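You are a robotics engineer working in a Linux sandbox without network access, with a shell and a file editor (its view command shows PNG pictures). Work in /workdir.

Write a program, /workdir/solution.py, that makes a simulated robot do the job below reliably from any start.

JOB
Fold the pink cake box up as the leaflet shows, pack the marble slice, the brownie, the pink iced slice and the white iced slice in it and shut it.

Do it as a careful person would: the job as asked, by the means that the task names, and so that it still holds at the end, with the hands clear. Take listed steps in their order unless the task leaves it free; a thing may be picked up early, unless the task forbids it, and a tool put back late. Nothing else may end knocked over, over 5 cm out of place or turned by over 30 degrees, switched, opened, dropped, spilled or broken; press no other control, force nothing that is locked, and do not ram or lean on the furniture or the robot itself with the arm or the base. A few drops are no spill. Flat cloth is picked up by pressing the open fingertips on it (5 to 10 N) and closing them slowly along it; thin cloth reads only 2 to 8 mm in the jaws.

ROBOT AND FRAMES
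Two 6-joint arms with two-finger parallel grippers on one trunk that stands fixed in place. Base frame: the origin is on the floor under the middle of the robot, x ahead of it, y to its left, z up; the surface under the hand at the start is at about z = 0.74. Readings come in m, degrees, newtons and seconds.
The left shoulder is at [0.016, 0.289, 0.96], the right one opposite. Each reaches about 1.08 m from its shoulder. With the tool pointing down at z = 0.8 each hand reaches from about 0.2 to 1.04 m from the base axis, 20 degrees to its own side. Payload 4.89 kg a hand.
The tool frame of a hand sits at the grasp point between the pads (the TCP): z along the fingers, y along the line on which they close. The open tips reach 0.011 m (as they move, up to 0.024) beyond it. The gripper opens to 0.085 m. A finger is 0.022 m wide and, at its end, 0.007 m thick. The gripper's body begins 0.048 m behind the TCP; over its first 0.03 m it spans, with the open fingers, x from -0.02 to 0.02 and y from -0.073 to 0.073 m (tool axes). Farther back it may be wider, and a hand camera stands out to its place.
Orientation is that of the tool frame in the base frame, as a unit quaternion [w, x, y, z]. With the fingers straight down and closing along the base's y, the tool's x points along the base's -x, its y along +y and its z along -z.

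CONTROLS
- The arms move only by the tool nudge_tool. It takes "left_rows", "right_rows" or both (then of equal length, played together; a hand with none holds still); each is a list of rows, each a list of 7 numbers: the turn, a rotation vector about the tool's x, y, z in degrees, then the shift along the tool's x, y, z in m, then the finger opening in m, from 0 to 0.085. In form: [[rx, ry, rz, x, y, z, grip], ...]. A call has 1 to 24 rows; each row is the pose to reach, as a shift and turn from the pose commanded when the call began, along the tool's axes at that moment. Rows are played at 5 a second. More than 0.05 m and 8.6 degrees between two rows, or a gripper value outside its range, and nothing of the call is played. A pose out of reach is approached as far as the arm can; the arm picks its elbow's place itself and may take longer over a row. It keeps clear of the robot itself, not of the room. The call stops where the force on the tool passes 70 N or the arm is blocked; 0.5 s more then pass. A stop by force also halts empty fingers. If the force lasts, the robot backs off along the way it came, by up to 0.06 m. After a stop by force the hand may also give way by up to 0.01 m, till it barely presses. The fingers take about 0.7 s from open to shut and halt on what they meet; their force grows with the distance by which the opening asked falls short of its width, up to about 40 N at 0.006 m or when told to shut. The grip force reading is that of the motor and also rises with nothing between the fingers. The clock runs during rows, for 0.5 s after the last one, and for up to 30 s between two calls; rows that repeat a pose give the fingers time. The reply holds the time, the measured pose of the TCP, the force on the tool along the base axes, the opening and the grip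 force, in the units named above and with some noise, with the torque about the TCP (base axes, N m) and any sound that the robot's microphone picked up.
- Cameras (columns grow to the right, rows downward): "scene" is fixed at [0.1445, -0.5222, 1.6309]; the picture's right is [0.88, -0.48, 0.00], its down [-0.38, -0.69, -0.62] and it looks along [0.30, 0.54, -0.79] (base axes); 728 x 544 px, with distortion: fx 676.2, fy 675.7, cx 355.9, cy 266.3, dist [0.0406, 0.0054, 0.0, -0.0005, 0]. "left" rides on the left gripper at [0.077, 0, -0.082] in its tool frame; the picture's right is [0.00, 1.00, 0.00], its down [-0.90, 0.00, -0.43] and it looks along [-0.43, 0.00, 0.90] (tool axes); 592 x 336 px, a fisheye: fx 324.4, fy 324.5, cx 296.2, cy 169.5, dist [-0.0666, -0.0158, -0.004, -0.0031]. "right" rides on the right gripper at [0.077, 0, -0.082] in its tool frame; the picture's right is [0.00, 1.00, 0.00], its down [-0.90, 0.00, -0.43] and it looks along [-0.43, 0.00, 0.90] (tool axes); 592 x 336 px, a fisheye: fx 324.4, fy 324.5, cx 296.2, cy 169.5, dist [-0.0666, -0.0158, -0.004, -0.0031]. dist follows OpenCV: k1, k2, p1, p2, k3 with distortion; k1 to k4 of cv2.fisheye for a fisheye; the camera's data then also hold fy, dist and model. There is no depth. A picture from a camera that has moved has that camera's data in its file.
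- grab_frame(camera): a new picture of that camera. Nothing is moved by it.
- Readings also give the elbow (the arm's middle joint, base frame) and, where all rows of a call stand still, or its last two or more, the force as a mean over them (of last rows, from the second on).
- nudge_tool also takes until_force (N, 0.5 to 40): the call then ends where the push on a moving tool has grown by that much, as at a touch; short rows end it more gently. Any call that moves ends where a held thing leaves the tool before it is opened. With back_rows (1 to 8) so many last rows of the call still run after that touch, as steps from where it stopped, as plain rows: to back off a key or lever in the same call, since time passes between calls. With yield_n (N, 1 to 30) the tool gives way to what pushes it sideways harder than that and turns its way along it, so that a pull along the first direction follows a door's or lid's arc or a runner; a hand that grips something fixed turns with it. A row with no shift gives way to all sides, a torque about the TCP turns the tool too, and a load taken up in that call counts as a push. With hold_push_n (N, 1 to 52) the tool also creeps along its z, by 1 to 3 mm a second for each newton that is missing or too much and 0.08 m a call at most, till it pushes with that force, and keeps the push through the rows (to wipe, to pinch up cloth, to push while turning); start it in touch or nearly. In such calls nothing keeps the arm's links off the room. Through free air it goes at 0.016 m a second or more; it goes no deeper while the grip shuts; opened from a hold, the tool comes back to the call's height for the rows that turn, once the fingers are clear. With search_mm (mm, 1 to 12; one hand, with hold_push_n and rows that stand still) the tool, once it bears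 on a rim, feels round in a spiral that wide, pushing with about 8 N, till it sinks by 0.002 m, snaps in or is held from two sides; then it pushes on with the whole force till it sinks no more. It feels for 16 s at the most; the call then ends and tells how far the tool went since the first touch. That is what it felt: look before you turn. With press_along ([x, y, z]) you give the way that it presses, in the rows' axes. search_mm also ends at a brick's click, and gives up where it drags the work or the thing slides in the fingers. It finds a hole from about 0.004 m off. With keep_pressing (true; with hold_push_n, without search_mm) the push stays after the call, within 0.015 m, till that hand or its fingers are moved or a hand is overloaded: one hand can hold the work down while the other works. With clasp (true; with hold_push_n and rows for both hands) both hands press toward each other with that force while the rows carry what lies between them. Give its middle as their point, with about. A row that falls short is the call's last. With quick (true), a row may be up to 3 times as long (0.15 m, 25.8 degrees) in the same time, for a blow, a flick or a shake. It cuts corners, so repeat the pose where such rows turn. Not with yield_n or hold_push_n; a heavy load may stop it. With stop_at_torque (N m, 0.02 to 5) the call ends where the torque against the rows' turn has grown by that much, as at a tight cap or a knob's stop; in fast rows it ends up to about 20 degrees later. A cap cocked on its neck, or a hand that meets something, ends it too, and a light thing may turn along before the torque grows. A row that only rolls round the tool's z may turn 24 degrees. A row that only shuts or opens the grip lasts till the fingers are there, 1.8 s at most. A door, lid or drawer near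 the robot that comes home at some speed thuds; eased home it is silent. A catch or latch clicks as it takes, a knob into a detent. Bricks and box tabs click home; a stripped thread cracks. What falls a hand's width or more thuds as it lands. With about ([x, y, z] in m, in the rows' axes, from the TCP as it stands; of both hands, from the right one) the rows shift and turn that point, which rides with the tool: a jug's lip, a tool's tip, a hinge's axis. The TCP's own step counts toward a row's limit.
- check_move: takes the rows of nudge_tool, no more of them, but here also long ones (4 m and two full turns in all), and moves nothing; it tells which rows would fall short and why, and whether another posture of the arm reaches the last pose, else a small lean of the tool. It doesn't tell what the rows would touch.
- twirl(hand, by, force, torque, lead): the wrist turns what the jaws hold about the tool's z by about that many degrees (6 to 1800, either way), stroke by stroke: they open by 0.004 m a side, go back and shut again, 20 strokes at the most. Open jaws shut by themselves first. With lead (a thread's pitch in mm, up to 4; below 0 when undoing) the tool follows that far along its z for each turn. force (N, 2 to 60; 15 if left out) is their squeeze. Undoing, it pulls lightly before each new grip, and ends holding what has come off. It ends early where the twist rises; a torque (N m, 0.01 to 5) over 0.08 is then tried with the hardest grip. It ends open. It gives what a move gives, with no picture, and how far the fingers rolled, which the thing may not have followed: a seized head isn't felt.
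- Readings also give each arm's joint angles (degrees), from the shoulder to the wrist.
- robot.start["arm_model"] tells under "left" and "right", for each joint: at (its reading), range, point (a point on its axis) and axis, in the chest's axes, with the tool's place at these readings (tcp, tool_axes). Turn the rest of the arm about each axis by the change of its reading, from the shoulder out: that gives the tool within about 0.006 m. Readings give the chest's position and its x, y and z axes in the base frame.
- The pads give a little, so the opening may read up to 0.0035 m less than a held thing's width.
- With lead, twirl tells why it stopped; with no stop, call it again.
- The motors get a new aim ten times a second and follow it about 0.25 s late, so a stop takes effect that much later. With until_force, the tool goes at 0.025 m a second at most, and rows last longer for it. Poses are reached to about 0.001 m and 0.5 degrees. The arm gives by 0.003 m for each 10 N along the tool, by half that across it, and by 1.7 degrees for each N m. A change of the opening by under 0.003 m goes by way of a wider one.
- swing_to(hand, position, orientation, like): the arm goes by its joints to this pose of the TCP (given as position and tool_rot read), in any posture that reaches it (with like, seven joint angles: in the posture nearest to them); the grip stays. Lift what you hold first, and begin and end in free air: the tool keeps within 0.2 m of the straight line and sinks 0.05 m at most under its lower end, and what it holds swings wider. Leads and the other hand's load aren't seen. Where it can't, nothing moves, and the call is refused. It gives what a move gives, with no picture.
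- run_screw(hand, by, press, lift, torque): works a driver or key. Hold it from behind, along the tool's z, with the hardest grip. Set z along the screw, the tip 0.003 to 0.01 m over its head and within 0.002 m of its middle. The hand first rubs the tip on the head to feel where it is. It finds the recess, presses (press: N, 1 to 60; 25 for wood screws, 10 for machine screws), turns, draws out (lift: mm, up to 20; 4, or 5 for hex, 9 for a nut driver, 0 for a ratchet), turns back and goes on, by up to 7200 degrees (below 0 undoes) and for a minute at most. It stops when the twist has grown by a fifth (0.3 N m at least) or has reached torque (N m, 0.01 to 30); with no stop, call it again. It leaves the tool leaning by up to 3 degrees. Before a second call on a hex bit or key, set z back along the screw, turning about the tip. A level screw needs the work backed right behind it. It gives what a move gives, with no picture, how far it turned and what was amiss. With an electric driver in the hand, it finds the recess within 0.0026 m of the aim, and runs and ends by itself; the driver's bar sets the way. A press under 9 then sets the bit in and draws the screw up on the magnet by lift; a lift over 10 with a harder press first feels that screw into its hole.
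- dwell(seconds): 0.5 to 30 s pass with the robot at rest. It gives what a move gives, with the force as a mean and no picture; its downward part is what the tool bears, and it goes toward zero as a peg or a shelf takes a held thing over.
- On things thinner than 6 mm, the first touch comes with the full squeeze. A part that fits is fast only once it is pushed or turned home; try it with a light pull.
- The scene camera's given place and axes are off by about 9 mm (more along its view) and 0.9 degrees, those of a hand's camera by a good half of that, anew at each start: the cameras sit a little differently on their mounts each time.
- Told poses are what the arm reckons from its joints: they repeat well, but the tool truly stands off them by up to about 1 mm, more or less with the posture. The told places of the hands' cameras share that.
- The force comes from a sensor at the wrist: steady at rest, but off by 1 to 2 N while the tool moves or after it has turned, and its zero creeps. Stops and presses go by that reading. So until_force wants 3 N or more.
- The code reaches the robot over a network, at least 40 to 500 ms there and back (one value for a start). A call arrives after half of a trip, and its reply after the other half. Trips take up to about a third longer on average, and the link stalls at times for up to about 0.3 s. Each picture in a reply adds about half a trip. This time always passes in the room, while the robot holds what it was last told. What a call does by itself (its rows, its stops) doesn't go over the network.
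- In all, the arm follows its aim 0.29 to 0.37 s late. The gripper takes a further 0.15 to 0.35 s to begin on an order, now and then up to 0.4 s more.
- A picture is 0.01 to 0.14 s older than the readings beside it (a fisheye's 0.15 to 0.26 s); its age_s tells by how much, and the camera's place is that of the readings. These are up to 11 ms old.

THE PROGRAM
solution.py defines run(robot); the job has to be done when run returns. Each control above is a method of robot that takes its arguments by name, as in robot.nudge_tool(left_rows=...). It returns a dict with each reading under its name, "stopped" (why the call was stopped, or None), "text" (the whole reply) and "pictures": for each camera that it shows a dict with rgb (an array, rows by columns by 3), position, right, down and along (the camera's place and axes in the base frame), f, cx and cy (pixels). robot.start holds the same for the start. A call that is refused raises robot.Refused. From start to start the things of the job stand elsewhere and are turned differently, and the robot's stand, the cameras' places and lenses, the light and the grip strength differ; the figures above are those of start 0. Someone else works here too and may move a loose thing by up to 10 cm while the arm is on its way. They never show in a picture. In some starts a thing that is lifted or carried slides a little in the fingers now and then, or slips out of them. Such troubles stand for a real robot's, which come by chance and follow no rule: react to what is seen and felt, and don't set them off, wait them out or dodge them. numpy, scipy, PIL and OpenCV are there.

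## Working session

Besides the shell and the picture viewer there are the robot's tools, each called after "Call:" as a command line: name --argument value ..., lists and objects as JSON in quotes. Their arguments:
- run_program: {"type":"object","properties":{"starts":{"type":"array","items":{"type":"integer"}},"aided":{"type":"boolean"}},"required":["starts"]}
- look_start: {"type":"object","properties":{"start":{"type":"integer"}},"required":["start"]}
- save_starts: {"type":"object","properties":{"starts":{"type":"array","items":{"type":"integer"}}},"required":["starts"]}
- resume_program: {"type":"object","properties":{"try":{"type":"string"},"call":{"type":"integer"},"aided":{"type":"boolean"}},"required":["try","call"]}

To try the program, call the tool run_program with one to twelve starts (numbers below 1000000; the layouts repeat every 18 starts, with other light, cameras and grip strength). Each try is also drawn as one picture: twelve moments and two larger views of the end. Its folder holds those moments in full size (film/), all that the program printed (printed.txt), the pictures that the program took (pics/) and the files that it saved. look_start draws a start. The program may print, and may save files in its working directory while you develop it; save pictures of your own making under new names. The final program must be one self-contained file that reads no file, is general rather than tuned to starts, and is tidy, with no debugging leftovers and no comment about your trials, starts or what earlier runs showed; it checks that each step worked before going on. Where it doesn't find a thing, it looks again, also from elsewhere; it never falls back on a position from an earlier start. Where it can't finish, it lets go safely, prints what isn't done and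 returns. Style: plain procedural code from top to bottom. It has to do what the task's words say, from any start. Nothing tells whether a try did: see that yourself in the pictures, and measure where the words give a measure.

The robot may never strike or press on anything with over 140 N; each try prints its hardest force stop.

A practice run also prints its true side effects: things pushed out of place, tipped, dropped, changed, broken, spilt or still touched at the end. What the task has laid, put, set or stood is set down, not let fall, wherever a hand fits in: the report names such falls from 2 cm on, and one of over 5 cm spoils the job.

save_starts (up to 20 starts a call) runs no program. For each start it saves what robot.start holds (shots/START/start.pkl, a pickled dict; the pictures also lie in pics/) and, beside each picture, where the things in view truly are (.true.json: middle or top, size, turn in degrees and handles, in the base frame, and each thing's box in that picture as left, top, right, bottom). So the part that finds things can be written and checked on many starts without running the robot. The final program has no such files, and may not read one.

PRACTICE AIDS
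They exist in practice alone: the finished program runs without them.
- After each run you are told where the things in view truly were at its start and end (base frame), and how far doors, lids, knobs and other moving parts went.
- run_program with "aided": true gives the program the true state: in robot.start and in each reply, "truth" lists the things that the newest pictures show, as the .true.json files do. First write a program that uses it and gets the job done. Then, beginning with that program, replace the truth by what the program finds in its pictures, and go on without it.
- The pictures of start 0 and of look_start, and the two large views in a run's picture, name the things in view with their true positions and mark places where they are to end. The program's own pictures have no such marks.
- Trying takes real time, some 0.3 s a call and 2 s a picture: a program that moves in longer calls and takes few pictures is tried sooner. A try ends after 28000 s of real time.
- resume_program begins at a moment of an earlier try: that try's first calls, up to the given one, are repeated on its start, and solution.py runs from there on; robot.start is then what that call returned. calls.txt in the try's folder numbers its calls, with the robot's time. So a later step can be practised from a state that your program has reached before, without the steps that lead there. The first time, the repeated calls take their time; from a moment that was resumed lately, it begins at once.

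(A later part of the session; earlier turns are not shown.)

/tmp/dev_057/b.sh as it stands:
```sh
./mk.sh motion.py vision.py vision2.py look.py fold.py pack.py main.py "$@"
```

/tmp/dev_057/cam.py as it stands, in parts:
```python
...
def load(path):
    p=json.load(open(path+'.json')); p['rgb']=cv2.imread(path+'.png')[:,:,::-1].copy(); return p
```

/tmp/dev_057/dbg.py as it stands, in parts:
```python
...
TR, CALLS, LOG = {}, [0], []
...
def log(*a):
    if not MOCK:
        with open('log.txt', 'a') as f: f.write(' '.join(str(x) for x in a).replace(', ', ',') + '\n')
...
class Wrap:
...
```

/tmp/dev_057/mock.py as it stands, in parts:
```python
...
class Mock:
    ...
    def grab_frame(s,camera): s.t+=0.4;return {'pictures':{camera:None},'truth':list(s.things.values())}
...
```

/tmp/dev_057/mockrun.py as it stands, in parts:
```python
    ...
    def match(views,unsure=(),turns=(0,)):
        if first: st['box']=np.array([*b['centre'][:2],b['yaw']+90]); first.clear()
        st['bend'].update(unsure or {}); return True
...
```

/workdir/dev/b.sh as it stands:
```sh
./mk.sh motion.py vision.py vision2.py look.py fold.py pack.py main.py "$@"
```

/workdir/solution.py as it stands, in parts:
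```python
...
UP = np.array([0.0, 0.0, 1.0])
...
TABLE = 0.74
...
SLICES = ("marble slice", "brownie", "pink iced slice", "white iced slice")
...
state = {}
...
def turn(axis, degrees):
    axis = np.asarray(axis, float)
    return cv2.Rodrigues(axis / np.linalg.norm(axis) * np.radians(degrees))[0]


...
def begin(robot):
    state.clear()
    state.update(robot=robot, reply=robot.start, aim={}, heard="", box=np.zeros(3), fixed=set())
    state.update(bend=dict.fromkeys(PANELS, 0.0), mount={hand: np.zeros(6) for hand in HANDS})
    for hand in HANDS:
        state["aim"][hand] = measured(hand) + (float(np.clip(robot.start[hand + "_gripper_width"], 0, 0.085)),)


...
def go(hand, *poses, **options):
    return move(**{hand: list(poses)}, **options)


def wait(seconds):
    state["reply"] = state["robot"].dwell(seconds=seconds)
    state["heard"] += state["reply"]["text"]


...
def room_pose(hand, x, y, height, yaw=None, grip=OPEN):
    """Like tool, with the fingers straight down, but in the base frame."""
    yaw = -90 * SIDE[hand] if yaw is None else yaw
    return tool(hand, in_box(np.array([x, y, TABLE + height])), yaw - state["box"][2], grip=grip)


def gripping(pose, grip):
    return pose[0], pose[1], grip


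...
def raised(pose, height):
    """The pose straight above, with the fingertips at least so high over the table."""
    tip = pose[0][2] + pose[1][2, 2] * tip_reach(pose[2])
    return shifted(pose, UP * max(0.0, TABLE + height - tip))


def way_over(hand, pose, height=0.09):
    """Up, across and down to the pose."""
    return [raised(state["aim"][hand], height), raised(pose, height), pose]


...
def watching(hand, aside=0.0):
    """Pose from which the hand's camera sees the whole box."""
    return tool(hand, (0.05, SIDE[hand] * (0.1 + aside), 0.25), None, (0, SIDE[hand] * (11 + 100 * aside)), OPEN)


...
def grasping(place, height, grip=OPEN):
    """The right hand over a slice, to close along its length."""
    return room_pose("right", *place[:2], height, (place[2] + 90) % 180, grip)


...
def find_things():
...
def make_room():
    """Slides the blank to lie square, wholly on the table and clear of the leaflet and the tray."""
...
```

View /tmp/a.png

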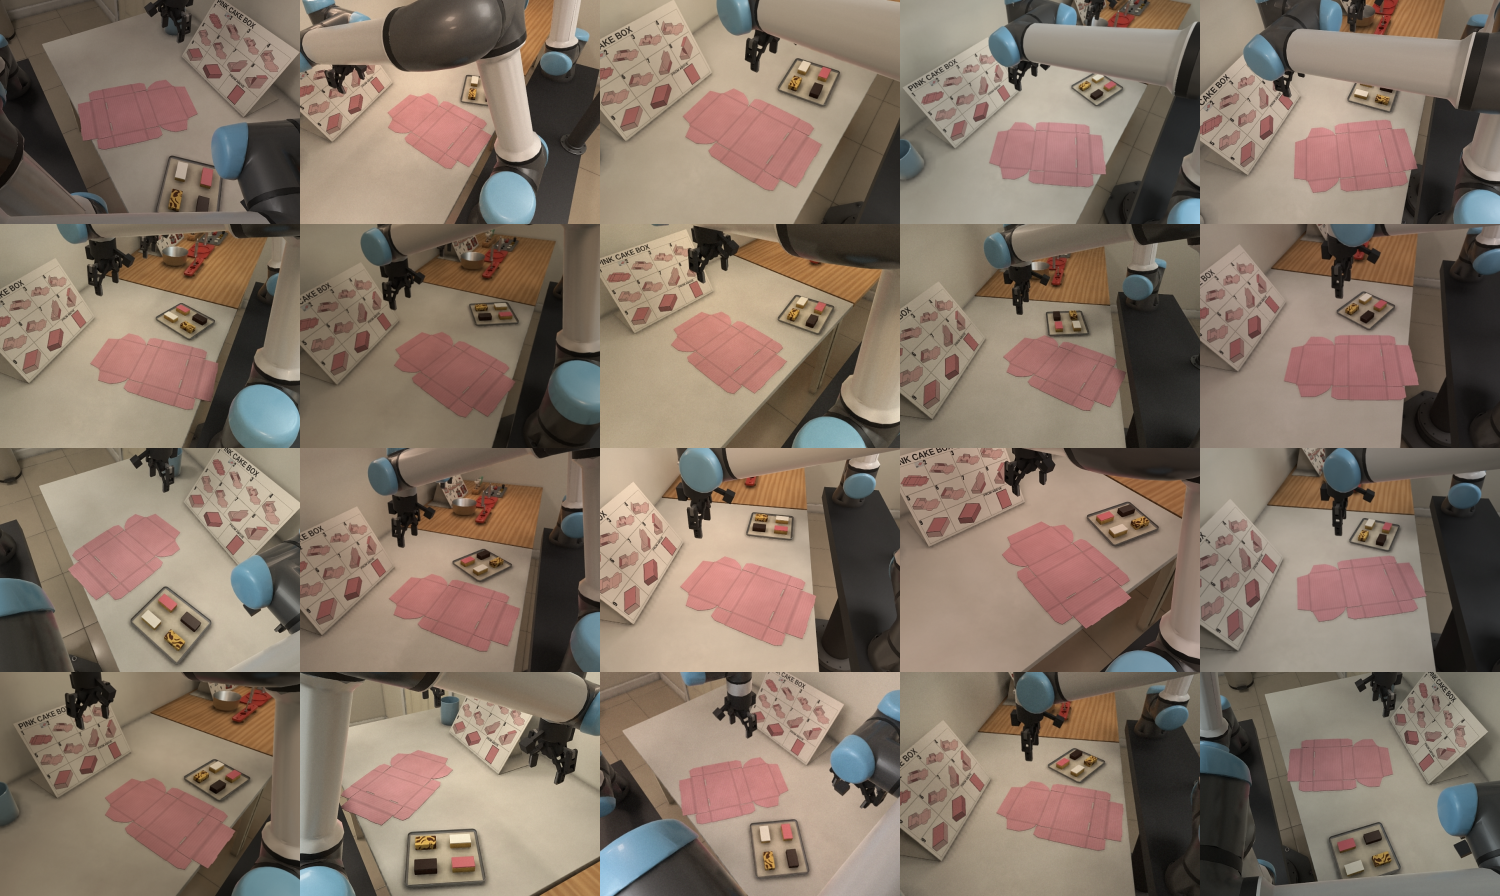

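```bash
cd /workdir/dev; cat > gen.py <<'P'


def run(robot):
    begin(Wrap(robot))
    rng = np.random.default_rng(int(robot.start["left_position"][0] * 1e6 + robot.start["right_position"][1] * -1e5) % 100000)
    DATA = []
    def snap(tag, name):
        wait(0.5)
        r = state["robot"].grab_frame(camera="right")
        DATA.append(dict(tag=tag, name=name, pic=r["pictures"]["right"], mount=state["mount"], box=state["box"], tray=state["tray"],
                         truth={n: dict(TR[n]) for n in SLICES if n in TR}, shown=[t["name"] for t in r["truth"]]))
    def true(name):
        t = TR[name]; return np.array([*t["centre"][:2], t["yaw"] + 90])
    find_things(); make_room()
    tray = state["tray"]
    def survey(name):
        go("right", *way_over("right", room_pose("right", tray[0] + rng.normal() * 0.02, tray[1] + rng.normal() * 0.03 + 0.02, 0.22), 0.22)); snap("survey", name)
    go("left", watching("left", 0.14)); survey(None)
    for k in range(14):
        name = SLICES[k % 4]; p = true(name); top = TR[name]["centre"][2] - TABLE - 0.004
        held = False
        for spin, size in ((0, 0.06), (90, 0.034)):
            q = p + (0, 0, spin)
            go("right", *way_over("right", grasping(q, top + 0.035, size + 0.016), 0.09))
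            if go("right", grasping(q, top, size + 0.016), step=0.006, until_force=6):
                go("right", *[grasping(q, top, size - 0.004)] * 4)
                held = state["reply"]["right_grip_force"] > 4
            go("right", raised(state["aim"]["right"], 0.075), step=0.02)
            if held: break
        if held:
            other = true(SLICES[(k + rng.integers(1, 4)) % 4]); mode = rng.integers(4)
            for _ in range(50):
                if mode == 0:
                    to = np.array([*tray + rng.uniform((-0.09, -0.05), (0.09, 0.16)), rng.uniform(0, 180)])
                elif mode == 1:
                    to = other + (*rng.uniform(-0.035, 0.035, 2), rng.normal() * 25)
                else:
                    off = (rng.uniform(-0.02, 0.02), rng.choice([-1, 1]) * rng.uniform(0.036, 0.055)) if mode == 2 else (rng.choice([-1, 1]) * rng.uniform(0.062, 0.075), rng.uniform(-0.02, 0.02))
                    to = other + (*turn(UP, other[2])[:2, :2] @ off, rng.normal() * 6)
                if to[0] > 0.3 and np.hypot(*(to[:2] - tray)) < 0.17: break
            else:
                to = p
            go("right", grasping(to + (0, 0, spin), 0.075, size - 0.004))
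            go("right", grasping(to + (0, 0, spin), 0.058 if mode < 2 else 0.04, size - 0.004), step=0.008, until_force=4)
            go("right", *[gripping(state["aim"]["right"], 0.085)] * 3)
            log("DROP", name, mode)
        survey(name)
        for nm, height in ((name, 0.075), (SLICES[(k + rng.integers(1, 4)) % 4], rng.choice([0.075, 0.1, 0.125]))):
            go("right", *way_over("right", grasping(true(nm) + rng.normal(size=3) * (0.008, 0.008, 6) + (0, 0, 90 * (rng.random() < 0.2)), height), 0.1)); snap("hover", nm)
        log("NOW", name, TR[name]["centre"], TR[name]["tilt"])
    pickle.dump(DATA, open("data.pkl", "wb"))
    print(" ".join("%.0f/%.0f" % (d["truth"][d["name"]]["tilt"], (d["truth"][d["name"]]["centre"][2] - TABLE) * 1000) for d in DATA[1:] if d["tag"] == "survey"))
P
./b.sh dbg.py gen.py; grep -c "def run" ../solution.py
```

```text
3
```

Call:
run_program --starts '[0,3,6,9,13,16,20,30]' --aided true

```text
start 0: the program ran to its end; ended at 491 s after 269 calls; force stops 0; side effects: marble slice was let fall 2 cm into its place; white iced slice was let fall 4 cm into its place; picture: runs/062_start0/film.png
truly, at the start (base frame, m): pink cake box middle [0.409, 0.124, 0.741], turned -104.0 degrees; marble slice middle [0.393, -0.274, 0.755], turned -45.0 degrees; pink cake box inside top [0.41, 0.124, 0.742], turned -104.0 degrees; brownie middle [0.453, -0.333, 0.755], turned -45.0 degrees; pink iced slice middle [0.523, -0.262, 0.755], turned -45.0 degrees; white iced slice middle [0.463, -0.203, 0.755], turned -45.0 degrees; pink cake box lid middle [0.581, 0.08, 0.741], turned to -0.0 degrees (shut 90.0, open 0.0); cake finger tray middle [0.458, -0.268, 0.745], turned -45.0 degrees; pink cake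 box lid flap middle [0.662, 0.059, 0.741], turned to -0.0 degrees (shut 90.0, open 0.0); pink cake box left lid wing middle [0.612, 0.188, 0.741], turned to 0.0 degrees (shut 90.0, open 0.0); pink cake box back wall middle [0.497, 0.102, 0.741], turned to -0.0 degrees (shut 90.0, open 0.0); pink cake box right lid wing middle [0.556, -0.029, 0.741], turned to 0.0 degrees (shut 90.0, open 0.0); pink cake box left back ear middle [0.527, 0.22, 0.741], turned to 0.0 degrees (shut 90.0, open 0.0); pink cake box right back ear middle [0.466, -0.016, 0.741], turned to 0.0 degrees (shut 90.0, open 0.0); pink cake box left side middle [0.44, 0.243, 0.741], turned to -0.0 degrees (shut 90.0, open 0.0); box leaflet middle [0.9, 0.09, 0.873], turned -88.0 degrees
truly, at the end (base frame, m): pink cake box middle [0.461, 0.138, 0.741], turned -92.0 degrees; marble slice middle [0.367, -0.184, 0.763], turned 137.0 degrees; pink cake box inside top [0.462, 0.138, 0.742], turned -92.0 degrees; brownie middle [0.383, -0.1, 0.751], turned -154.0 degrees; pink iced slice middle [0.462, -0.221, 0.755], turned -65.0 degrees; white iced slice middle [0.425, -0.459, 0.751], turned -50.0 degrees; cake finger tray middle [0.458, -0.268, 0.745], turned -45.0 degrees; pink cake box right front ear middle [0.366, 0.019, 0.741], turned to -0.0 degrees (shut 90.0, open 0.0); pink cake box right side middle [0.457, 0.016, 0.741], turned to 0.1 degrees (shut 90.0, open 0.0); pink cake box left back ear middle [0.555, 0.257, 0.741], turned to 0.2 degrees (shut 90.0, open 0.0); pink cake box left side middle [0.465, 0.26, 0.741], turned to 0.1 degrees (shut 90.0, open 0.0); pink cake box right back ear middle [0.547, 0.014, 0.741], turned to 0.1 degrees (shut 90.0, open 0.0); pink cake box left lid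 wing middle [0.646, 0.245, 0.741], turned to -0.0 degrees (shut 90.0, open 0.0); pink cake box left front ear middle [0.374, 0.263, 0.741], turned to 0.0 degrees (shut 90.0, open 0.0); pink cake box front wall middle [0.371, 0.141, 0.741], turned to 0.0 degrees (shut 90.0, open 0.0); pink cake box wall top middle [0.342, 0.142, 0.741], turned to 0.0 degrees (shut 90.0, open 0.0)
truly, parts that move: pink cake box lid turns from 90 (shut) to 0 (open) degrees: -0 at the start, -0 to -0 on the way, -0 at the end; pink cake box lid flap turns from 90 (shut) to 0 (open) degrees: -0 at the start, -0 to 0.2 on the way, 0.2 at the end; pink cake box left lid wing turns from 90 (shut) to 0 (open) degrees: 0 at the start, -0.1 to 0 on the way, -0 at the end; pink cake box back wall turns from 90 (shut) to 0 (open) degrees: -0 at the start, -0 to -0 on the way, 0 at the end; pink cake box right lid wing turns from 90 (shut) to 0 (open) degrees: 0 at the start, 0 to 0.1 on the way, 0.1 at the end; pink cake box left back ear turns from 90 (shut) to 0 (open) degrees: 0 at the start, 0 to 0.2 on the way, 0.2 at the end; pink cake box right back ear turns from 90 (shut) to 0 (open) degrees: 0 at the start, 0 to 0.1 on the way, 0.1 at the end; pink cake box left side turns from 90 (shut) to 0 (open) degrees: -0 at the start, -0 to 0.1 on the way, 0.1 at the end
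90/21 0/22 89/21 0/15 90/21 0/15 89/21 0/15 90/23 180/11 0/15 180/11 90/23 0/11

start 3: the program ran to its end; ended at 466 s after 289 calls; force stops 0; side effects: bx lemon was dropped, not set down; brownie was let fall 4 cm into its place; pink iced slice was let fall 3 cm into its place; white iced slice was let fall 5 cm into its place; picture: runs/062_start3/film.png
truly, at the start (base frame, m): pink cake box middle [0.478, 0.266, 0.741], turned -61.0 degrees; marble slice middle [0.571, -0.137, 0.755], turned 162.0 degrees; pink cake box inside top [0.479, 0.266, 0.742], turned -61.0 degrees; brownie middle [0.492, -0.111, 0.755], turned 162.0 degrees; pink iced slice middle [0.461, -0.206, 0.755], turned 162.0 degrees; white iced slice middle [0.54, -0.232, 0.755], turned 162.0 degrees; pink cake box right lid wing middle [0.69, 0.254, 0.741], turned to 0.0 degrees (shut 90.0, open 0.0); pink cake box right back ear middle [0.615, 0.202, 0.741], turned to 0.0 degrees (shut 90.0, open 0.0); pink cake box lid middle [0.634, 0.351, 0.741], turned to 0.0 degrees (shut 90.0, open 0.0); pink cake box back wall middle [0.557, 0.309, 0.741], turned to -0.0 degrees (shut 90.0, open 0.0); pink cake box right side middle [0.536, 0.159, 0.741], turned to -0.0 degrees (shut 90.0, open 0.0); pink cake box lid flap middle [0.706, 0.391, 0.741], turned to -0.0 degrees (shut 90.0, open 0.0); cake finger tray middle [0.516, -0.171, 0.745], turned 162.0 degrees; pink cake box left lid wing middle [0.583, 0.451, 0.741], turned to 0.0 degrees (shut 90.0, open 0.0); pink cake box left back ear middle [0.498, 0.416, 0.741], turned to 0.0 degrees (shut 90.0, open 0.0); box leaflet middle [0.945, 0.286, 0.873], turned -91.0 degrees
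truly, at the end (base frame, m): pink cake box middle [0.514, 0.177, 0.741], turned -88.0 degrees; marble slice middle [0.542, 0.01, 0.77], turned 18.0 degrees; pink cake box inside top [0.515, 0.177, 0.742], turned -88.0 degrees; brownie middle [0.583, -0.118, 0.765], turned -113.0 degrees; pink iced slice middle [0.577, -0.197, 0.761], turned 138.0 degrees; white iced slice middle [0.58, -0.044, 0.751], turned 20.0 degrees; cake finger tray middle [0.516, -0.171, 0.745], turned 162.0 degrees; pink cake box right back ear middle [0.608, 0.058, 0.741], turned to 0.3 degrees (shut 90.0, open 0.0); pink cake box right side middle [0.518, 0.055, 0.741], turned to 0.3 degrees (shut 90.0, open 0.0); pink cake box left back ear middle [0.6, 0.301, 0.741], turned to 0.2 degrees (shut 90.0, open 0.0); pink cake box left side middle [0.51, 0.299, 0.741], turned to 0.3 degrees (shut 90.0, open 0.0); pink cake box right front ear middle [0.426, 0.053, 0.741], turned to 0.0 degrees (shut 90.0, open 0.0); pink cake box right lid wing middle [0.698, 0.07, 0.741], turned to 0.7 degrees (shut 90.0, open 0.0); pink cake box left lid wing middle [0.692, 0.295, 0.741], turned to 0.0 degrees (shut 90.0, open 0.0); pink cake box left front ear middle [0.419, 0.296, 0.741], turned to 0.1 degrees (shut 90.0, open 0.0); pink cake box back wall middle [0.605, 0.18, 0.741], turned to 0.0 degrees (shut 90.0, open 0.0)
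truly, parts that move: pink cake box right lid wing turns from 90 (shut) to 0 (open) degrees: 0 at the start, 0 to 0.7 on the way, 0.7 at the end; pink cake box right back ear turns from 90 (shut) to 0 (open) degrees: 0 at the start, 0 to 0.3 on the way, 0.3 at the end; pink cake box lid turns from 90 (shut) to 0 (open) degrees: 0 at the start, -0.1 to 0 on the way, -0.1 at the end; pink cake box back wall turns from 90 (shut) to 0 (open) degrees: -0 at the start, -0 to -0 on the way, 0 at the end; pink cake box right side turns from 90 (shut) to 0 (open) degrees: -0 at the start, -0 to 0.3 on the way, 0.3 at the end; pink cake box lid flap turns from 90 (shut) to 0 (open) degrees: -0 at the start, -0 to 0.3 on the way, 0.3 at the end; pink cake box left lid wing turns from 90 (shut) to 0 (open) degrees: 0 at the start, 0 to 0.4 on the way, 0 at the end; pink cake box left back ear turns from 90 (shut) to 0 (open) degrees: 0 at the start, 0 to 0.2 on the way, 0.2 at the end
0/15 89/25 0/15 25/29 71/41 90/25 8/20 12/80 90/30 90/25 89/21 180/11 90/30 90/25

start 6: the program ran to its end; ended at 440 s after 290 calls; force stops 0; side effects: bx berry was dropped, not set down; brownie was let fall 3 cm into its place; pink iced slice was let fall 5 cm into its place; white iced slice was let fall 5 cm into its place; picture: runs/062_start6/film.png
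truly, at the start (base frame, m): pink cake box middle [0.376, 0.255, 0.741], turned -106.0 degrees; marble slice middle [0.445, -0.188, 0.755], turned 120.0 degrees; pink cake box inside top [0.378, 0.254, 0.742], turned -106.0 degrees; brownie middle [0.403, -0.116, 0.755], turned 120.0 degrees; pink iced slice middle [0.316, -0.166, 0.755], turned 120.0 degrees; white iced slice middle [0.359, -0.239, 0.755], turned 120.0 degrees; pink cake box lid flap middle [0.627, 0.183, 0.741], turned to -0.0 degrees (shut 90.0, open 0.0); pink cake box lid middle [0.547, 0.205, 0.741], turned to 0.0 degrees (shut 90.0, open 0.0); pink cake box left lid wing middle [0.581, 0.312, 0.741], turned to 0.0 degrees (shut 90.0, open 0.0); box leaflet middle [0.852, 0.284, 0.873], turned -87.0 degrees; pink cake box back wall middle [0.464, 0.23, 0.741], turned to -0.0 degrees (shut 90.0, open 0.0); pink cake box right lid wing middle [0.519, 0.097, 0.741], turned to 0.0 degrees (shut 90.0, open 0.0); pink cake box left back ear middle [0.497, 0.347, 0.741], turned to 0.0 degrees (shut 90.0, open 0.0); pink cake box right back ear middle [0.429, 0.113, 0.741], turned to 0.0 degrees (shut 90.0, open 0.0); pink cake box left side middle [0.41, 0.372, 0.741], turned to -0.0 degrees (shut 90.0, open 0.0); pink cake box right side middle [0.343, 0.137, 0.741], turned to 0.0 degrees (shut 90.0, open 0.0)
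truly, at the end (base frame, m): pink cake box middle [0.422, 0.168, 0.741], turned -92.0 degrees; marble slice middle [0.34, -0.242, 0.755], turned 164.0 degrees; pink cake box inside top [0.423, 0.168, 0.742], turned -92.0 degrees; brownie middle [0.381, -0.044, 0.764], turned -58.0 degrees; pink iced slice middle [0.361, -0.176, 0.755], turned 168.0 degrees; white iced slice middle [0.406, -0.002, 0.753], turned -166.0 degrees; pink cake box right side middle [0.416, 0.046, 0.741], turned to -0.1 degrees (shut 90.0, open 0.0); pink cake box right front ear middle [0.325, 0.05, 0.741], turned to 0.1 degrees (shut 90.0, open 0.0); pink cake box right back ear middle [0.506, 0.043, 0.741], turned to 0.2 degrees (shut 90.0, open 0.0); cake finger tray middle [0.381, -0.177, 0.745], turned 120.0 degrees; pink cake box front wall middle [0.331, 0.172, 0.741], turned to 0.1 degrees (shut 90.0, open 0.0); pink cake box right lid wing middle [0.598, 0.048, 0.741], turned to 0.2 degrees (shut 90.0, open 0.0); pink cake box wall top middle [0.303, 0.173, 0.741], turned to 0.0 degrees (shut 90.0, open 0.0); pink cake box back wall middle [0.512, 0.164, 0.741], turned to 0.0 degrees (shut 90.0, open 0.0); pink cake box inner wall middle [0.275, 0.174, 0.741], turned to 0.0 degrees (shut 90.0, open 0.0); pink cake box left back ear middle [0.517, 0.286, 0.741], turned to 0.1 degrees (shut 90.0, open 0.0)
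truly, parts that move: pink cake box lid flap turns from 90 (shut) to 0 (open) degrees: -0 at the start, -0 to 0.2 on the way, 0.2 at the end; pink cake box lid turns from 90 (shut) to 0 (open) degrees: 0 at the start, 0 to 0 on the way, -0 at the end; pink cake box left lid wing turns from 90 (shut) to 0 (open) degrees: 0 at the start, 0 to 0 on the way, 0 at the end; pink cake box back wall turns from 90 (shut) to 0 (open) degrees: -0 at the start, -0 to 0.1 on the way, 0 at the end; pink cake box right lid wing turns from 90 (shut) to 0 (open) degrees: 0 at the start, 0 to 0.2 on the way, 0.2 at the end; pink cake box left back ear turns from 90 (shut) to 0 (open) degrees: 0 at the start, 0 to 0.1 on the way, 0.1 at the end; pink cake box right back ear turns from 90 (shut) to 0 (open) degrees: 0 at the start, 0 to 0.2 on the way, 0.2 at the end; pink cake box left side turns from 90 (shut) to 0 (open) degrees: -0 at the start, -0 to 0.2 on the way, 0.2 at the end
0/15 89/21 12/19 0/15 25/25 180/11 0/15 0/15 0/11 89/21 0/15 2/13 0/15 98/24

start 9: the program ran to its end; ended at 525 s after 275 calls; force stops 0; side effects: pink iced slice was let fall 3 cm into its place; picture: runs/062_start9/film.png
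truly, at the start (base frame, m): pink cake box middle [0.443, 0.207, 0.741], turned -77.0 degrees; marble slice middle [0.559, -0.074, 0.755], turned 154.0 degrees; pink cake box inside top [0.444, 0.207, 0.742], turned -77.0 degrees; brownie middle [0.483, -0.038, 0.755], turned 154.0 degrees; pink iced slice middle [0.439, -0.128, 0.755], turned 154.0 degrees; white iced slice middle [0.515, -0.164, 0.755], turned 154.0 degrees; pink cake box back wall middle [0.531, 0.228, 0.741], turned to -0.0 degrees (shut 90.0, open 0.0); pink cake box right back ear middle [0.558, 0.109, 0.741], turned to 0.0 degrees (shut 90.0, open 0.0); pink cake box lid middle [0.616, 0.248, 0.741], turned to -0.0 degrees (shut 90.0, open 0.0); pink cake box right side middle [0.471, 0.088, 0.741], turned to -0.0 degrees (shut 90.0, open 0.0); pink cake box right lid wing middle [0.645, 0.139, 0.741], turned to 0.0 degrees (shut 90.0, open 0.0); pink cake box left back ear middle [0.502, 0.346, 0.741], turned to 0.0 degrees (shut 90.0, open 0.0); cake finger tray middle [0.499, -0.101, 0.745], turned 154.0 degrees; pink cake box front wall middle [0.355, 0.186, 0.741], turned to -0.0 degrees (shut 90.0, open 0.0); pink cake box left side middle [0.415, 0.326, 0.741], turned to -0.0 degrees (shut 90.0, open 0.0); pink cake box left lid wing middle [0.593, 0.358, 0.741], turned to 0.0 degrees (shut 90.0, open 0.0)
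truly, at the end (base frame, m): pink cake box middle [0.531, 0.237, 0.741], turned -90.0 degrees; marble slice middle [0.531, 0.005, 0.77], turned 9.0 degrees; pink cake box inside top [0.532, 0.237, 0.742], turned -90.0 degrees; brownie middle [0.569, 0.051, 0.774], turned 170.0 degrees; pink iced slice middle [0.567, -0.015, 0.758], turned -2.0 degrees; white iced slice middle [0.568, 0.038, 0.751], turned 93.0 degrees; cake finger tray middle [0.492, -0.125, 0.745], turned 151.0 degrees; pink cake box right side middle [0.531, 0.115, 0.741], turned to 0.0 degrees (shut 90.0, open 0.0); pink cake box right back ear middle [0.621, 0.115, 0.741], turned to 0.2 degrees (shut 90.0, open 0.0); pink cake box right front ear middle [0.44, 0.115, 0.741], turned to 0.0 degrees (shut 90.0, open 0.0); pink cake box right lid wing middle [0.712, 0.125, 0.741], turned to 0.2 degrees (shut 90.0, open 0.0); pink cake box back wall middle [0.622, 0.237, 0.741], turned to 0.0 degrees (shut 90.0, open 0.0); pink cake box left back ear middle [0.621, 0.358, 0.741], turned to 0.2 degrees (shut 90.0, open 0.0); pink cake box left side middle [0.531, 0.359, 0.741], turned to 0.3 degrees (shut 90.0, open 0.0); pink cake box front wall middle [0.441, 0.237, 0.741], turned to -0.0 degrees (shut 90.0, open 0.0); pink cake box lid middle [0.709, 0.237, 0.741], turned to -0.0 degrees (shut 90.0, open 0.0)
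truly, parts that move: pink cake box back wall turns from 90 (shut) to 0 (open) degrees: -0 at the start, -0 to -0 on the way, 0 at the end; pink cake box right back ear turns from 90 (shut) to 0 (open) degrees: 0 at the start, 0 to 0.2 on the way, 0.2 at the end; pink cake box lid turns from 90 (shut) to 0 (open) degrees: -0 at the start, -0 to -0 on the way, -0 at the end; pink cake box right side turns from 90 (shut) to 0 (open) degrees: -0 at the start, -0 to 0.1 on the way, 0 at the end; pink cake box right lid wing turns from 90 (shut) to 0 (open) degrees: 0 at the start, 0 to 0.2 on the way, 0.2 at the end; pink cake box left back ear turns from 90 (shut) to 0 (open) degrees: 0 at the start, 0 to 0.2 on the way, 0.2 at the end; pink cake box front wall turns from 90 (shut) to 0 (open) degrees: -0 at the start, -0 to -0 on the way, -0 at the end; pink cake box left side turns from 90 (shut) to 0 (open) degrees: -0 at the start, -0 to 0.3 on the way, 0.3 at the end
0/38 9/19 104/25 0/15 25/27 0/15 11/18 0/38 15/20 15/38 12/18 0/11 18/22 0/34

start 13: the program ran to its end; ended at 418 s after 274 calls; force stops 0; side effects: marble slice was let fall 4 cm into its place; brownie was let fall 3 cm into its place; pink iced slice was let fall 3 cm into its place; white iced slice was let fall 2 cm into its place; picture: runs/062_start13/film.png
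truly, at the start (base frame, m): pink cake box middle [0.45, 0.186, 0.741], turned -93.0 degrees; marble slice middle [0.475, -0.18, 0.755], turned -12.0 degrees; pink cake box inside top [0.451, 0.185, 0.742], turned -93.0 degrees; brownie middle [0.558, -0.197, 0.755], turned -12.0 degrees; pink iced slice middle [0.578, -0.099, 0.755], turned -12.0 degrees; white iced slice middle [0.496, -0.082, 0.755], turned -12.0 degrees; pink cake box lid middle [0.628, 0.176, 0.741], turned to -0.0 degrees (shut 90.0, open 0.0); pink cake box left lid wing middle [0.637, 0.288, 0.741], turned to 0.0 degrees (shut 90.0, open 0.0); pink cake box back wall middle [0.541, 0.181, 0.741], turned to -0.0 degrees (shut 90.0, open 0.0); pink cake box lid flap middle [0.71, 0.172, 0.741], turned to -0.0 degrees (shut 90.0, open 0.0); pink cake box left back ear middle [0.546, 0.302, 0.741], turned to 0.0 degrees (shut 90.0, open 0.0); pink cake box right lid wing middle [0.625, 0.064, 0.741], turned to 0.0 degrees (shut 90.0, open 0.0); pink cake box right back ear middle [0.533, 0.059, 0.741], turned to 0.0 degrees (shut 90.0, open 0.0); pink cake box left side middle [0.457, 0.307, 0.741], turned to -0.0 degrees (shut 90.0, open 0.0); cake finger tray middle [0.527, -0.14, 0.745], turned -12.0 degrees; pink cake box right side middle [0.444, 0.064, 0.741], turned to -0.0 degrees (shut 90.0, open 0.0)
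truly, at the end (base frame, m): pink cake box middle [0.523, 0.183, 0.741], turned -92.0 degrees; marble slice middle [0.49, -0.091, 0.761], turned 79.0 degrees; pink cake box inside top [0.524, 0.183, 0.742], turned -92.0 degrees; brownie middle [0.569, -0.149, 0.755], turned -158.0 degrees; pink iced slice middle [0.541, -0.084, 0.755], turned -166.0 degrees; white iced slice middle [0.589, 0.026, 0.759], turned -96.0 degrees; pink cake box right back ear middle [0.609, 0.059, 0.741], turned to 0.0 degrees (shut 90.0, open 0.0); pink cake box right side middle [0.519, 0.061, 0.741], turned to -0.0 degrees (shut 90.0, open 0.0); pink cake box right lid wing middle [0.7, 0.066, 0.741], turned to 0.3 degrees (shut 90.0, open 0.0); pink cake box back wall middle [0.613, 0.18, 0.741], turned to 0.0 degrees (shut 90.0, open 0.0); cake finger tray middle [0.527, -0.14, 0.745], turned -12.0 degrees; pink cake box right front ear middle [0.428, 0.064, 0.741], turned to 0.0 degrees (shut 90.0, open 0.0); pink cake box lid middle [0.7, 0.178, 0.741], turned to -0.0 degrees (shut 90.0, open 0.0); pink cake box front wall middle [0.432, 0.185, 0.741], turned to 0.0 degrees (shut 90.0, open 0.0); pink cake box lid flap middle [0.783, 0.175, 0.741], turned to 0.2 degrees (shut 90.0, open 0.0); pink cake box wall top middle [0.403, 0.186, 0.741], turned to 0.0 degrees (shut 90.0, open 0.0)
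truly, parts that move: pink cake box lid turns from 90 (shut) to 0 (open) degrees: -0 at the start, -0 to -0 on the way, -0 at the end; pink cake box left lid wing turns from 90 (shut) to 0 (open) degrees: 0 at the start, 0 to 0 on the way, 0 at the end; pink cake box back wall turns from 90 (shut) to 0 (open) degrees: -0 at the start, -0 to -0 on the way, 0 at the end; pink cake box lid flap turns from 90 (shut) to 0 (open) degrees: -0 at the start, -0 to 0.2 on the way, 0.2 at the end; pink cake box left back ear turns from 90 (shut) to 0 (open) degrees: 0 at the start, 0 to 0.2 on the way, 0.2 at the end; pink cake box right lid wing turns from 90 (shut) to 0 (open) degrees: 0 at the start, 0 to 0.3 on the way, 0.3 at the end; pink cake box right back ear turns from 90 (shut) to 0 (open) degrees: 0 at the start, 0 to 0.2 on the way, 0 at the end; pink cake box left side turns from 90 (shut) to 0 (open) degrees: -0 at the start, -0 to 0.2 on the way, 0.2 at the end
2/13 0/15 9/20 14/20 90/21 14/19 0/15 0/38 90/21 12/19 0/15 88/19 90/21 0/15

start 16: the program ran to its end; ended at 406 s after 277 calls; force stops 0; side effects: bx berry was dropped, not set down; marble slice was let fall 4 cm into its place; pink iced slice was let fall 5 cm into its place; white iced slice was let fall 2 cm into its place; picture: runs/062_start16/film.png
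truly, at the start (base frame, m): pink cake box middle [0.357, 0.141, 0.741], turned -58.0 degrees; marble slice middle [0.343, -0.175, 0.755], turned -115.0 degrees; pink cake box inside top [0.358, 0.142, 0.742], turned -58.0 degrees; brownie middle [0.307, -0.251, 0.755], turned -115.0 degrees; pink iced slice middle [0.397, -0.294, 0.755], turned -115.0 degrees; white iced slice middle [0.433, -0.218, 0.755], turned -115.0 degrees; pink cake box right lid wing middle [0.57, 0.141, 0.741], turned to 0.0 degrees (shut 90.0, open 0.0); pink cake box right back ear middle [0.497, 0.085, 0.741], turned to 0.0 degrees (shut 90.0, open 0.0); pink cake box lid middle [0.508, 0.234, 0.741], turned to -0.0 degrees (shut 90.0, open 0.0); pink cake box back wall middle [0.434, 0.189, 0.741], turned to -0.0 degrees (shut 90.0, open 0.0); pink cake box lid flap middle [0.579, 0.278, 0.741], turned to -0.0 degrees (shut 90.0, open 0.0); pink cake box right side middle [0.42, 0.037, 0.741], turned to -0.0 degrees (shut 90.0, open 0.0); pink cake box left lid wing middle [0.452, 0.332, 0.741], turned to 0.0 degrees (shut 90.0, open 0.0); cake finger tray middle [0.37, -0.234, 0.745], turned -115.0 degrees; pink cake box left back ear middle [0.369, 0.292, 0.741], turned to 0.0 degrees (shut 90.0, open 0.0); box leaflet middle [0.851, 0.223, 0.873], turned -92.0 degrees
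truly, at the end (base frame, m): pink cake box middle [0.416, 0.14, 0.741], turned -87.0 degrees; marble slice middle [0.419, -0.197, 0.755], turned -80.0 degrees; pink cake box inside top [0.417, 0.14, 0.742], turned -87.0 degrees; brownie middle [0.386, -0.254, 0.761], turned -114.0 degrees; pink iced slice middle [0.458, -0.267, 0.766], turned -29.0 degrees; white iced slice middle [0.502, -0.299, 0.751], turned -35.0 degrees; cake finger tray middle [0.372, -0.236, 0.745], turned -116.0 degrees; pink cake box left back ear middle [0.5, 0.266, 0.741], turned to 0.2 degrees (shut 90.0, open 0.0); pink cake box left side middle [0.41, 0.262, 0.741], turned to 0.3 degrees (shut 90.0, open 0.0); pink cake box left front ear middle [0.319, 0.257, 0.741], turned to 0.1 degrees (shut 90.0, open 0.0); pink cake box left lid wing middle [0.591, 0.261, 0.741], turned to 0.0 degrees (shut 90.0, open 0.0); pink cake box right side middle [0.422, 0.018, 0.741], turned to 0.1 degrees (shut 90.0, open 0.0); pink cake box right back ear middle [0.512, 0.023, 0.741], turned to 0.1 degrees (shut 90.0, open 0.0); pink cake box right front ear middle [0.331, 0.014, 0.741], turned to 0.0 degrees (shut 90.0, open 0.0); pink cake box back wall middle [0.507, 0.145, 0.741], turned to -0.0 degrees (shut 90.0, open 0.0); pink cake box right lid wing middle [0.603, 0.037, 0.741], turned to 0.3 degrees (shut 90.0, open 0.0)
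truly, parts that move: pink cake box right lid wing turns from 90 (shut) to 0 (open) degrees: 0 at the start, 0 to 0.3 on the way, 0.3 at the end; pink cake box right back ear turns from 90 (shut) to 0 (open) degrees: 0 at the start, 0 to 0.1 on the way, 0.1 at the end; pink cake box lid turns from 90 (shut) to 0 (open) degrees: -0 at the start, -0 to -0 on the way, 0 at the end; pink cake box back wall turns from 90 (shut) to 0 (open) degrees: -0 at the start, -0 to -0 on the way, -0 at the end; pink cake box lid flap turns from 90 (shut) to 0 (open) degrees: -0 at the start, -0 to 0.3 on the way, 0.3 at the end; pink cake box right side turns from 90 (shut) to 0 (open) degrees: -0 at the start, -0 to 0.1 on the way, 0.1 at the end; pink cake box left lid wing turns from 90 (shut) to 0 (open) degrees: 0 at the start, 0 to 0.3 on the way, 0 at the end; pink cake box left back ear turns from 90 (shut) to 0 (open) degrees: 0 at the start, 0 to 0.2 on the way, 0.2 at the end
15/19 89/21 65/40 14/19 15/20 89/21 87/27 10/20 0/15 89/21 88/26 0/11 0/15 89/21

start 20: the program ran to its end; ended at 509 s after 273 calls; force stops 0; side effects: bx marble was dropped, not set down; marble slice was let fall 5 cm into its place; brownie was let fall 5 cm into its place; white iced slice was let fall 3 cm into its place; picture: runs/062_start20/film.png
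truly, at the start (base frame, m): pink cake box middle [0.513, 0.166, 0.741], turned -90.0 degrees; marble slice middle [0.541, -0.116, 0.755], turned -173.0 degrees; pink cake box inside top [0.514, 0.166, 0.742], turned -90.0 degrees; brownie middle [0.458, -0.126, 0.755], turned -173.0 degrees; pink iced slice middle [0.469, -0.225, 0.755], turned -173.0 degrees; white iced slice middle [0.553, -0.215, 0.755], turned -173.0 degrees; pink cake box back wall middle [0.604, 0.165, 0.741], turned to -0.0 degrees (shut 90.0, open 0.0); pink cake box front wall middle [0.422, 0.166, 0.741], turned to -0.0 degrees (shut 90.0, open 0.0); pink cake box right side middle [0.512, 0.044, 0.741], turned to -0.0 degrees (shut 90.0, open 0.0); pink cake box left side middle [0.514, 0.288, 0.741], turned to -0.0 degrees (shut 90.0, open 0.0); pink cake box right back ear middle [0.602, 0.044, 0.741], turned to 0.0 degrees (shut 90.0, open 0.0); pink cake box left back ear middle [0.604, 0.287, 0.741], turned to 0.0 degrees (shut 90.0, open 0.0); pink cake box wall top middle [0.394, 0.166, 0.741], turned to -0.0 degrees (shut 90.0, open 0.0); pink cake box lid middle [0.691, 0.165, 0.741], turned to 0.0 degrees (shut 90.0, open 0.0); pink cake box right front ear middle [0.421, 0.044, 0.741], turned to -0.0 degrees (shut 90.0, open 0.0); pink cake box left front ear middle [0.422, 0.288, 0.741], turned to -0.0 degrees (shut 90.0, open 0.0)
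truly, at the end (base frame, m): pink cake box middle [0.519, 0.145, 0.741], turned -91.0 degrees; marble slice middle [0.452, -0.331, 0.751], turned -18.0 degrees; pink cake box inside top [0.52, 0.145, 0.742], turned -91.0 degrees; brownie middle [0.519, -0.32, 0.757], turned 150.0 degrees; pink iced slice middle [0.495, -0.275, 0.761], turned -26.0 degrees; white iced slice middle [0.468, -0.197, 0.761], turned -156.0 degrees; cake finger tray middle [0.506, -0.162, 0.745], turned -174.0 degrees; pink cake box left back ear middle [0.61, 0.266, 0.741], turned to 0.1 degrees (shut 90.0, open 0.0); pink cake box left side middle [0.52, 0.267, 0.741], turned to 0.1 degrees (shut 90.0, open 0.0); pink cake box left lid wing middle [0.701, 0.255, 0.741], turned to -0.0 degrees (shut 90.0, open 0.0); pink cake box left front ear middle [0.429, 0.268, 0.741], turned to 0.1 degrees (shut 90.0, open 0.0); pink cake box back wall middle [0.61, 0.144, 0.741], turned to 0.0 degrees (shut 90.0, open 0.0); pink cake box right front ear middle [0.426, 0.024, 0.741], turned to -0.0 degrees (shut 90.0, open 0.0); pink cake box right side middle [0.518, 0.023, 0.741], turned to 0.2 degrees (shut 90.0, open 0.0); pink cake box lid middle [0.697, 0.143, 0.741], turned to -0.0 degrees (shut 90.0, open 0.0); pink cake box front wall middle [0.428, 0.146, 0.741], turned to 0.0 degrees (shut 90.0, open 0.0)
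truly, parts that move: pink cake box back wall turns from 90 (shut) to 0 (open) degrees: -0 at the start, -0 to -0 on the way, 0 at the end; pink cake box front wall turns from 90 (shut) to 0 (open) degrees: -0 at the start, -0 to -0 on the way, 0 at the end; pink cake box right side turns from 90 (shut) to 0 (open) degrees: -0 at the start, -0 to 0.2 on the way, 0.2 at the end; pink cake box left side turns from 90 (shut) to 0 (open) degrees: -0 at the start, -0 to 0.1 on the way, 0.1 at the end; pink cake box right back ear turns from 90 (shut) to 0 (open) degrees: 0 at the start, 0 to 0.2 on the way, 0.2 at the end; pink cake box left back ear turns from 90 (shut) to 0 (open) degrees: 0 at the start, 0 to 0.1 on the way, 0.1 at the end; pink cake box wall top turns from 90 (shut) to 0 (open) degrees: -0 at the start, -0 to -0 on the way, 0 at the end; pink cake box lid turns from 90 (shut) to 0 (open) degrees: 0 at the start, 0 to 0 on the way, -0 at the end
0/22 89/21 23/17 89/21 10/21 89/17 12/20 89/21 180/11 89/17 11/22 89/21 180/11 89/17

start 30: the program ran to its end; ended at 395 s after 277 calls; force stops 0; side effects: bx brownie was dropped, not set down; bx marble was dropped, not set down; marble slice was let fall 5 cm into its place; brownie was let fall 5 cm into its place; white iced slice was let fall 3 cm into its place; picture: runs/062_start30/film.png
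truly, at the start (base frame, m): pink cake box middle [0.431, 0.223, 0.741], turned -107.0 degrees; marble slice middle [0.477, -0.259, 0.755], turned 88.0 degrees; pink cake box inside top [0.432, 0.223, 0.742], turned -107.0 degrees; brownie middle [0.479, -0.175, 0.755], turned 88.0 degrees; pink iced slice middle [0.379, -0.172, 0.755], turned 88.0 degrees; white iced slice middle [0.377, -0.256, 0.755], turned 88.0 degrees; pink cake box lid flap middle [0.681, 0.149, 0.741], turned to -0.0 degrees (shut 90.0, open 0.0); pink cake box lid middle [0.601, 0.173, 0.741], turned to 0.0 degrees (shut 90.0, open 0.0); pink cake box right lid wing middle [0.573, 0.064, 0.741], turned to 0.0 degrees (shut 90.0, open 0.0); pink cake box back wall middle [0.518, 0.198, 0.741], turned to -0.0 degrees (shut 90.0, open 0.0); pink cake box left lid wing middle [0.637, 0.279, 0.741], turned to 0.0 degrees (shut 90.0, open 0.0); box leaflet middle [0.9, 0.174, 0.873], turned -92.0 degrees; pink cake box right back ear middle [0.483, 0.081, 0.741], turned to 0.0 degrees (shut 90.0, open 0.0); pink cake box left back ear middle [0.552, 0.314, 0.741], turned to 0.0 degrees (shut 90.0, open 0.0); pink cake box right side middle [0.396, 0.106, 0.741], turned to -0.0 degrees (shut 90.0, open 0.0); churn bridge middle [0.581, -0.715, 0.793], turned -90.0 degrees
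truly, at the end (base frame, m): pink cake box middle [0.461, 0.15, 0.741], turned -93.0 degrees; marble slice middle [0.345, -0.094, 0.751], turned 90.0 degrees; pink cake box inside top [0.462, 0.15, 0.742], turned -93.0 degrees; brownie middle [0.534, -0.057, 0.751], turned 111.0 degrees; pink iced slice middle [0.439, -0.171, 0.755], turned 93.0 degrees; white iced slice middle [0.411, -0.103, 0.757], turned -92.0 degrees; pink cake box right front ear middle [0.362, 0.034, 0.741], turned to -0.0 degrees (shut 90.0, open 0.0); cake finger tray middle [0.428, -0.216, 0.745], turned 88.0 degrees; pink cake box right side middle [0.454, 0.028, 0.741], turned to 0.1 degrees (shut 90.0, open 0.0); pink cake box right back ear middle [0.544, 0.024, 0.741], turned to 0.1 degrees (shut 90.0, open 0.0); pink cake box left back ear middle [0.558, 0.267, 0.741], turned to 0.1 degrees (shut 90.0, open 0.0); pink cake box left side middle [0.468, 0.272, 0.741], turned to 0.1 degrees (shut 90.0, open 0.0); pink cake box wall top middle [0.342, 0.157, 0.741], turned to 0.0 degrees (shut 90.0, open 0.0); pink cake box front wall middle [0.37, 0.156, 0.741], turned to 0.0 degrees (shut 90.0, open 0.0); pink cake box inner wall middle [0.314, 0.159, 0.741], turned to 0.0 degrees (shut 90.0, open 0.0); pink cake box left lid wing middle [0.648, 0.252, 0.741], turned to 0.0 degrees (shut 90.0, open 0.0)
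truly, parts that move: pink cake box lid flap turns from 90 (shut) to 0 (open) degrees: -0 at the start, -0 to 0.1 on the way, 0.1 at the end; pink cake box lid turns from 90 (shut) to 0 (open) degrees: 0 at the start, 0 to 0 on the way, -0 at the end; pink cake box right lid wing turns from 90 (shut) to 0 (open) degrees: 0 at the start, 0 to 0.1 on the way, 0.1 at the end; pink cake box back wall turns from 90 (shut) to 0 (open) degrees: -0 at the start, -0 to -0 on the way, 0 at the end; pink cake box left lid wing turns from 90 (shut) to 0 (open) degrees: 0 at the start, 0 to 0 on the way, 0 at the end; pink cake box right back ear turns from 90 (shut) to 0 (open) degrees: 0 at the start, 0 to 0.1 on the way, 0.1 at the end; pink cake box left back ear turns from 90 (shut) to 0 (open) degrees: 0 at the start, 0 to 0.1 on the way, 0.1 at the end; pink cake box right side turns from 90 (shut) to 0 (open) degrees: -0 at the start, -0 to 0.1 on the way, 0.1 at the end
0/15 10/20 180/15 89/21 0/11 23/26 180/15 158/17 0/11 0/11 0/15 159/17 0/11 180/11
```

```bash
cd /workdir/runs; cp ../dev/old/v57/main.py /tmp/x.py; for d in 062_*; do echo "$d picks: $(grep -c DROP $d/log.txt) slips: $(grep -c 'left the tool' $d/log.txt)"; grep -B2 'left the tool' $d/log.txt | cut -c1-170; done | head -70
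```

```text
062_start0 picks: 10 slips: 1
206  t379 R[23.0,-428.3,17.1] g76.5 |
207  t380 R[23.0,-428.4,18.0] g60.5/23N HELD[0,0,16] | pis=[23,-428,21]/24/t90
208  t383 STOP(row 3 : the held thing left the tool; the commande) R[22.9,-428.5,74.9] g56.3 | pis=[27,-425,15]/26/t0 wis=[39,-463,15]/26/t0
062_start13 picks: 11 slips: 0
062_start16 picks: 10 slips: 0
062_start20 picks: 11 slips: 1
258  t483 Fl[4,0,-1] R[-13.3,-473.2,12.7] g76.4 |
259  t485 Fl[4,0,-1] R[-13.1,-473.3,12.9] g61.2/12N HELD[0,0,13] | brownie=[-13,-473,18]/52/t89
260  t488 STOP(row 4 : the held thing left the tool; the commande) Fl[4,0,-1] R[-13.7,-473.2,75.5] g56.4 | brownie=[5,-466,17]/61/t89
062_start3 picks: 11 slips: 0
062_start30 picks: 9 slips: 1
104  t142 R[-60.9,-411.3,12.1] g60.3/10N HELD[0,-1,15] | wis=[-60,-411,16]/1/t0
105  t143 R[-61.3,-411.4,76.1] g60.3/10N HELD[0,0,16] | wis=[-61,-411,79]/1/t0
106  t145 STOP(row 2 : the held thing left the tool; the commande) Fl[1,-3,1] R[-52.8,-345.4,75.4] g55.9 | wis=[-57,-381,21]/-11/t89
062_start6 picks: 14 slips: 1
225  t338 R[1.7,-348.1,11.8] g59.9/14N HELD[-1,0,15] | pis=[1,-348,16]/13/t0
226  t340 R[1.6,-348.2,76.1] g60.5/16N HELD[-1,0,26] | pis=[1,-348,69]/13/t1
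227  t343 STOP(row 10 : the held thing left the tool; the command) Fl[-1,2,3] R[-47.2,-342.5,74.7] g55.9 | pis=[-46,-346,15]/80/t0
062_start9 picks: 12 slips: 0
```

```bash
cd /workdir/runs; python3 - <<'P'
import glob,re
for f in sorted(glob.glob('0[3-6]*/log.txt')):
    L=open(f).read().split('\n'); ev=[]; prev=None; picks=0; first={}
    for l in L:
        m=re.search(r'HELD\[(.*?)\]',l)
        if m:
            h=eval(m[1])
            if prev is None: picks+=1
            elif max(abs(a-b) for a,b in zip(h,prev))>=3: ev.append('slide@%s%s>%s'%(l.split()[0],prev,h))
            prev=h
        elif re.match(r'\d+ .* R\[',l):
            if prev is not None and ('left the tool' in l or re.search(r'R\[.*\] g5\d',l)): ev.append('SLIP@'+' '.join(l.split()[:2]))
            prev=None
        m=re.match(r'   SLICE (.*) (0\.\d+) (\[[^]]*\])',l)
        if m and '062' not in f:
            p=eval(m[3]); 
            if m[1] not in first: first[m[1]]=p
            elif first[m[1]] and float(m[2])>0.035:
                d=((p[0]-first[m[1]][0])**2+(p[1]-first[m[1]][1])**2)**.5
                if d>0.012: ev.append('MOVED %s %.0f'%(m[1][:5],d*1000))
                first[m[1]]=None
    if picks: print(f[:-8],picks,' '.join(ev).replace(', ',',')[:230])
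P
```

```text
040_start1 5 
048_start23 4 
048_start25 4 slide@255(0,1,14)>(0,1,18)
048_start26 2 slide@221(0,0,15)>(-1,0,18)
048_start27 4 
051_start23 4 
053_start20 4 slide@249(-2,0,15)>(-2,0,20)
054_start18 4 
054_start19 4 
054_start21 4 MOVED brown 21 slide@252(-1,0,16)>(-1,-1,28)
054_start22 4 
054_start24 4 
054_start28 4 MOVED white 68
056_start30 6 MOVED brown 69 SLIP@250 pack/pick_slice SLIP@275 pack/pick_slice
056_start31 2 slide@220(0,0,14)>(0,0,19) MOVED pink  12
056_start32 4 
056_start33 4 MOVED brown 17
056_start35 4 MOVED marbl 12 slide@225(1,0,15)>(1,0,19) slide@238(0,1,14)>(0,0,17) slide@239(0,0,17)>(0,0,22) MOVED white 13
057_start29 4 
057_start31 1 SLIP@221 pack/pick_slice
057_start34 4 
057_start36 4 slide@238(-3,0,15)>(-2,0,18) slide@280(-1,0,15)>(-1,0,18)
057_start37 4 MOVED brown 15
057_start38 4 MOVED brown 17
060_start31 9 
061_start30 10 slide@58(1,-1,14)>(1,-1,18) slide@135(2,-1,13)>(2,-1,18) SLIP@197 t308 SLIP@208 pick_slice
062_start0 10 slide@157(29,12,10)>(0,0,15) SLIP@208 t383
062_start13 11 
062_start16 10 slide@89(38,-3,11)>(0,0,14)
062_start20 11 slide@80(0,0,14)>(0,0,24) slide@96(32,-1,9)>(0,0,12) SLIP@260 t488
062_start3 11 
062_start30 9 SLIP@106 t145 slide@204(0,0,13)>(1,-1,16)
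062_start6 14 slide@89(31,-19,9)>(0,0,14) slide@226(-1,0,15)>(-1,0,26) SLIP@227 t343
062_start9 13 slide@248(-1,0,19)>(0,1,22)
```

```bash
cd /workdir/dev; ./b.sh dbg.py; python3 - <<'P'
import pickle,cv2,numpy as np
T=[]
for s,ks in ((0,(4,29,38)),(3,(11,14,23)),(9,(2,14,41)),(16,(8,20,32)),(30,(8,17,23))):
    D=pickle.load(open(f'/workdir/runs/062_start{s}/data.pkl','rb'))
    row=[]
    for k in ks:
        k=k-(k-2)%3; d=D[k]; im=d['pic']['rgb'][:,56:536,::-1].copy(); t=d['truth'][d['name']]
        cv2.putText(im,f"{s}/{k} {d['name'][:5]} t{t['tilt']} z{(t['centre'][2]-.74)*1000:.0f} yaw{t['yaw']}",(4,14),0,0.5,(0,255,255),1); row.append(im)
    T.append(np.hstack(row))
cv2.imwrite('/tmp/a.png',np.vstack(T[:4]))
P
```

```text
(no output)
```

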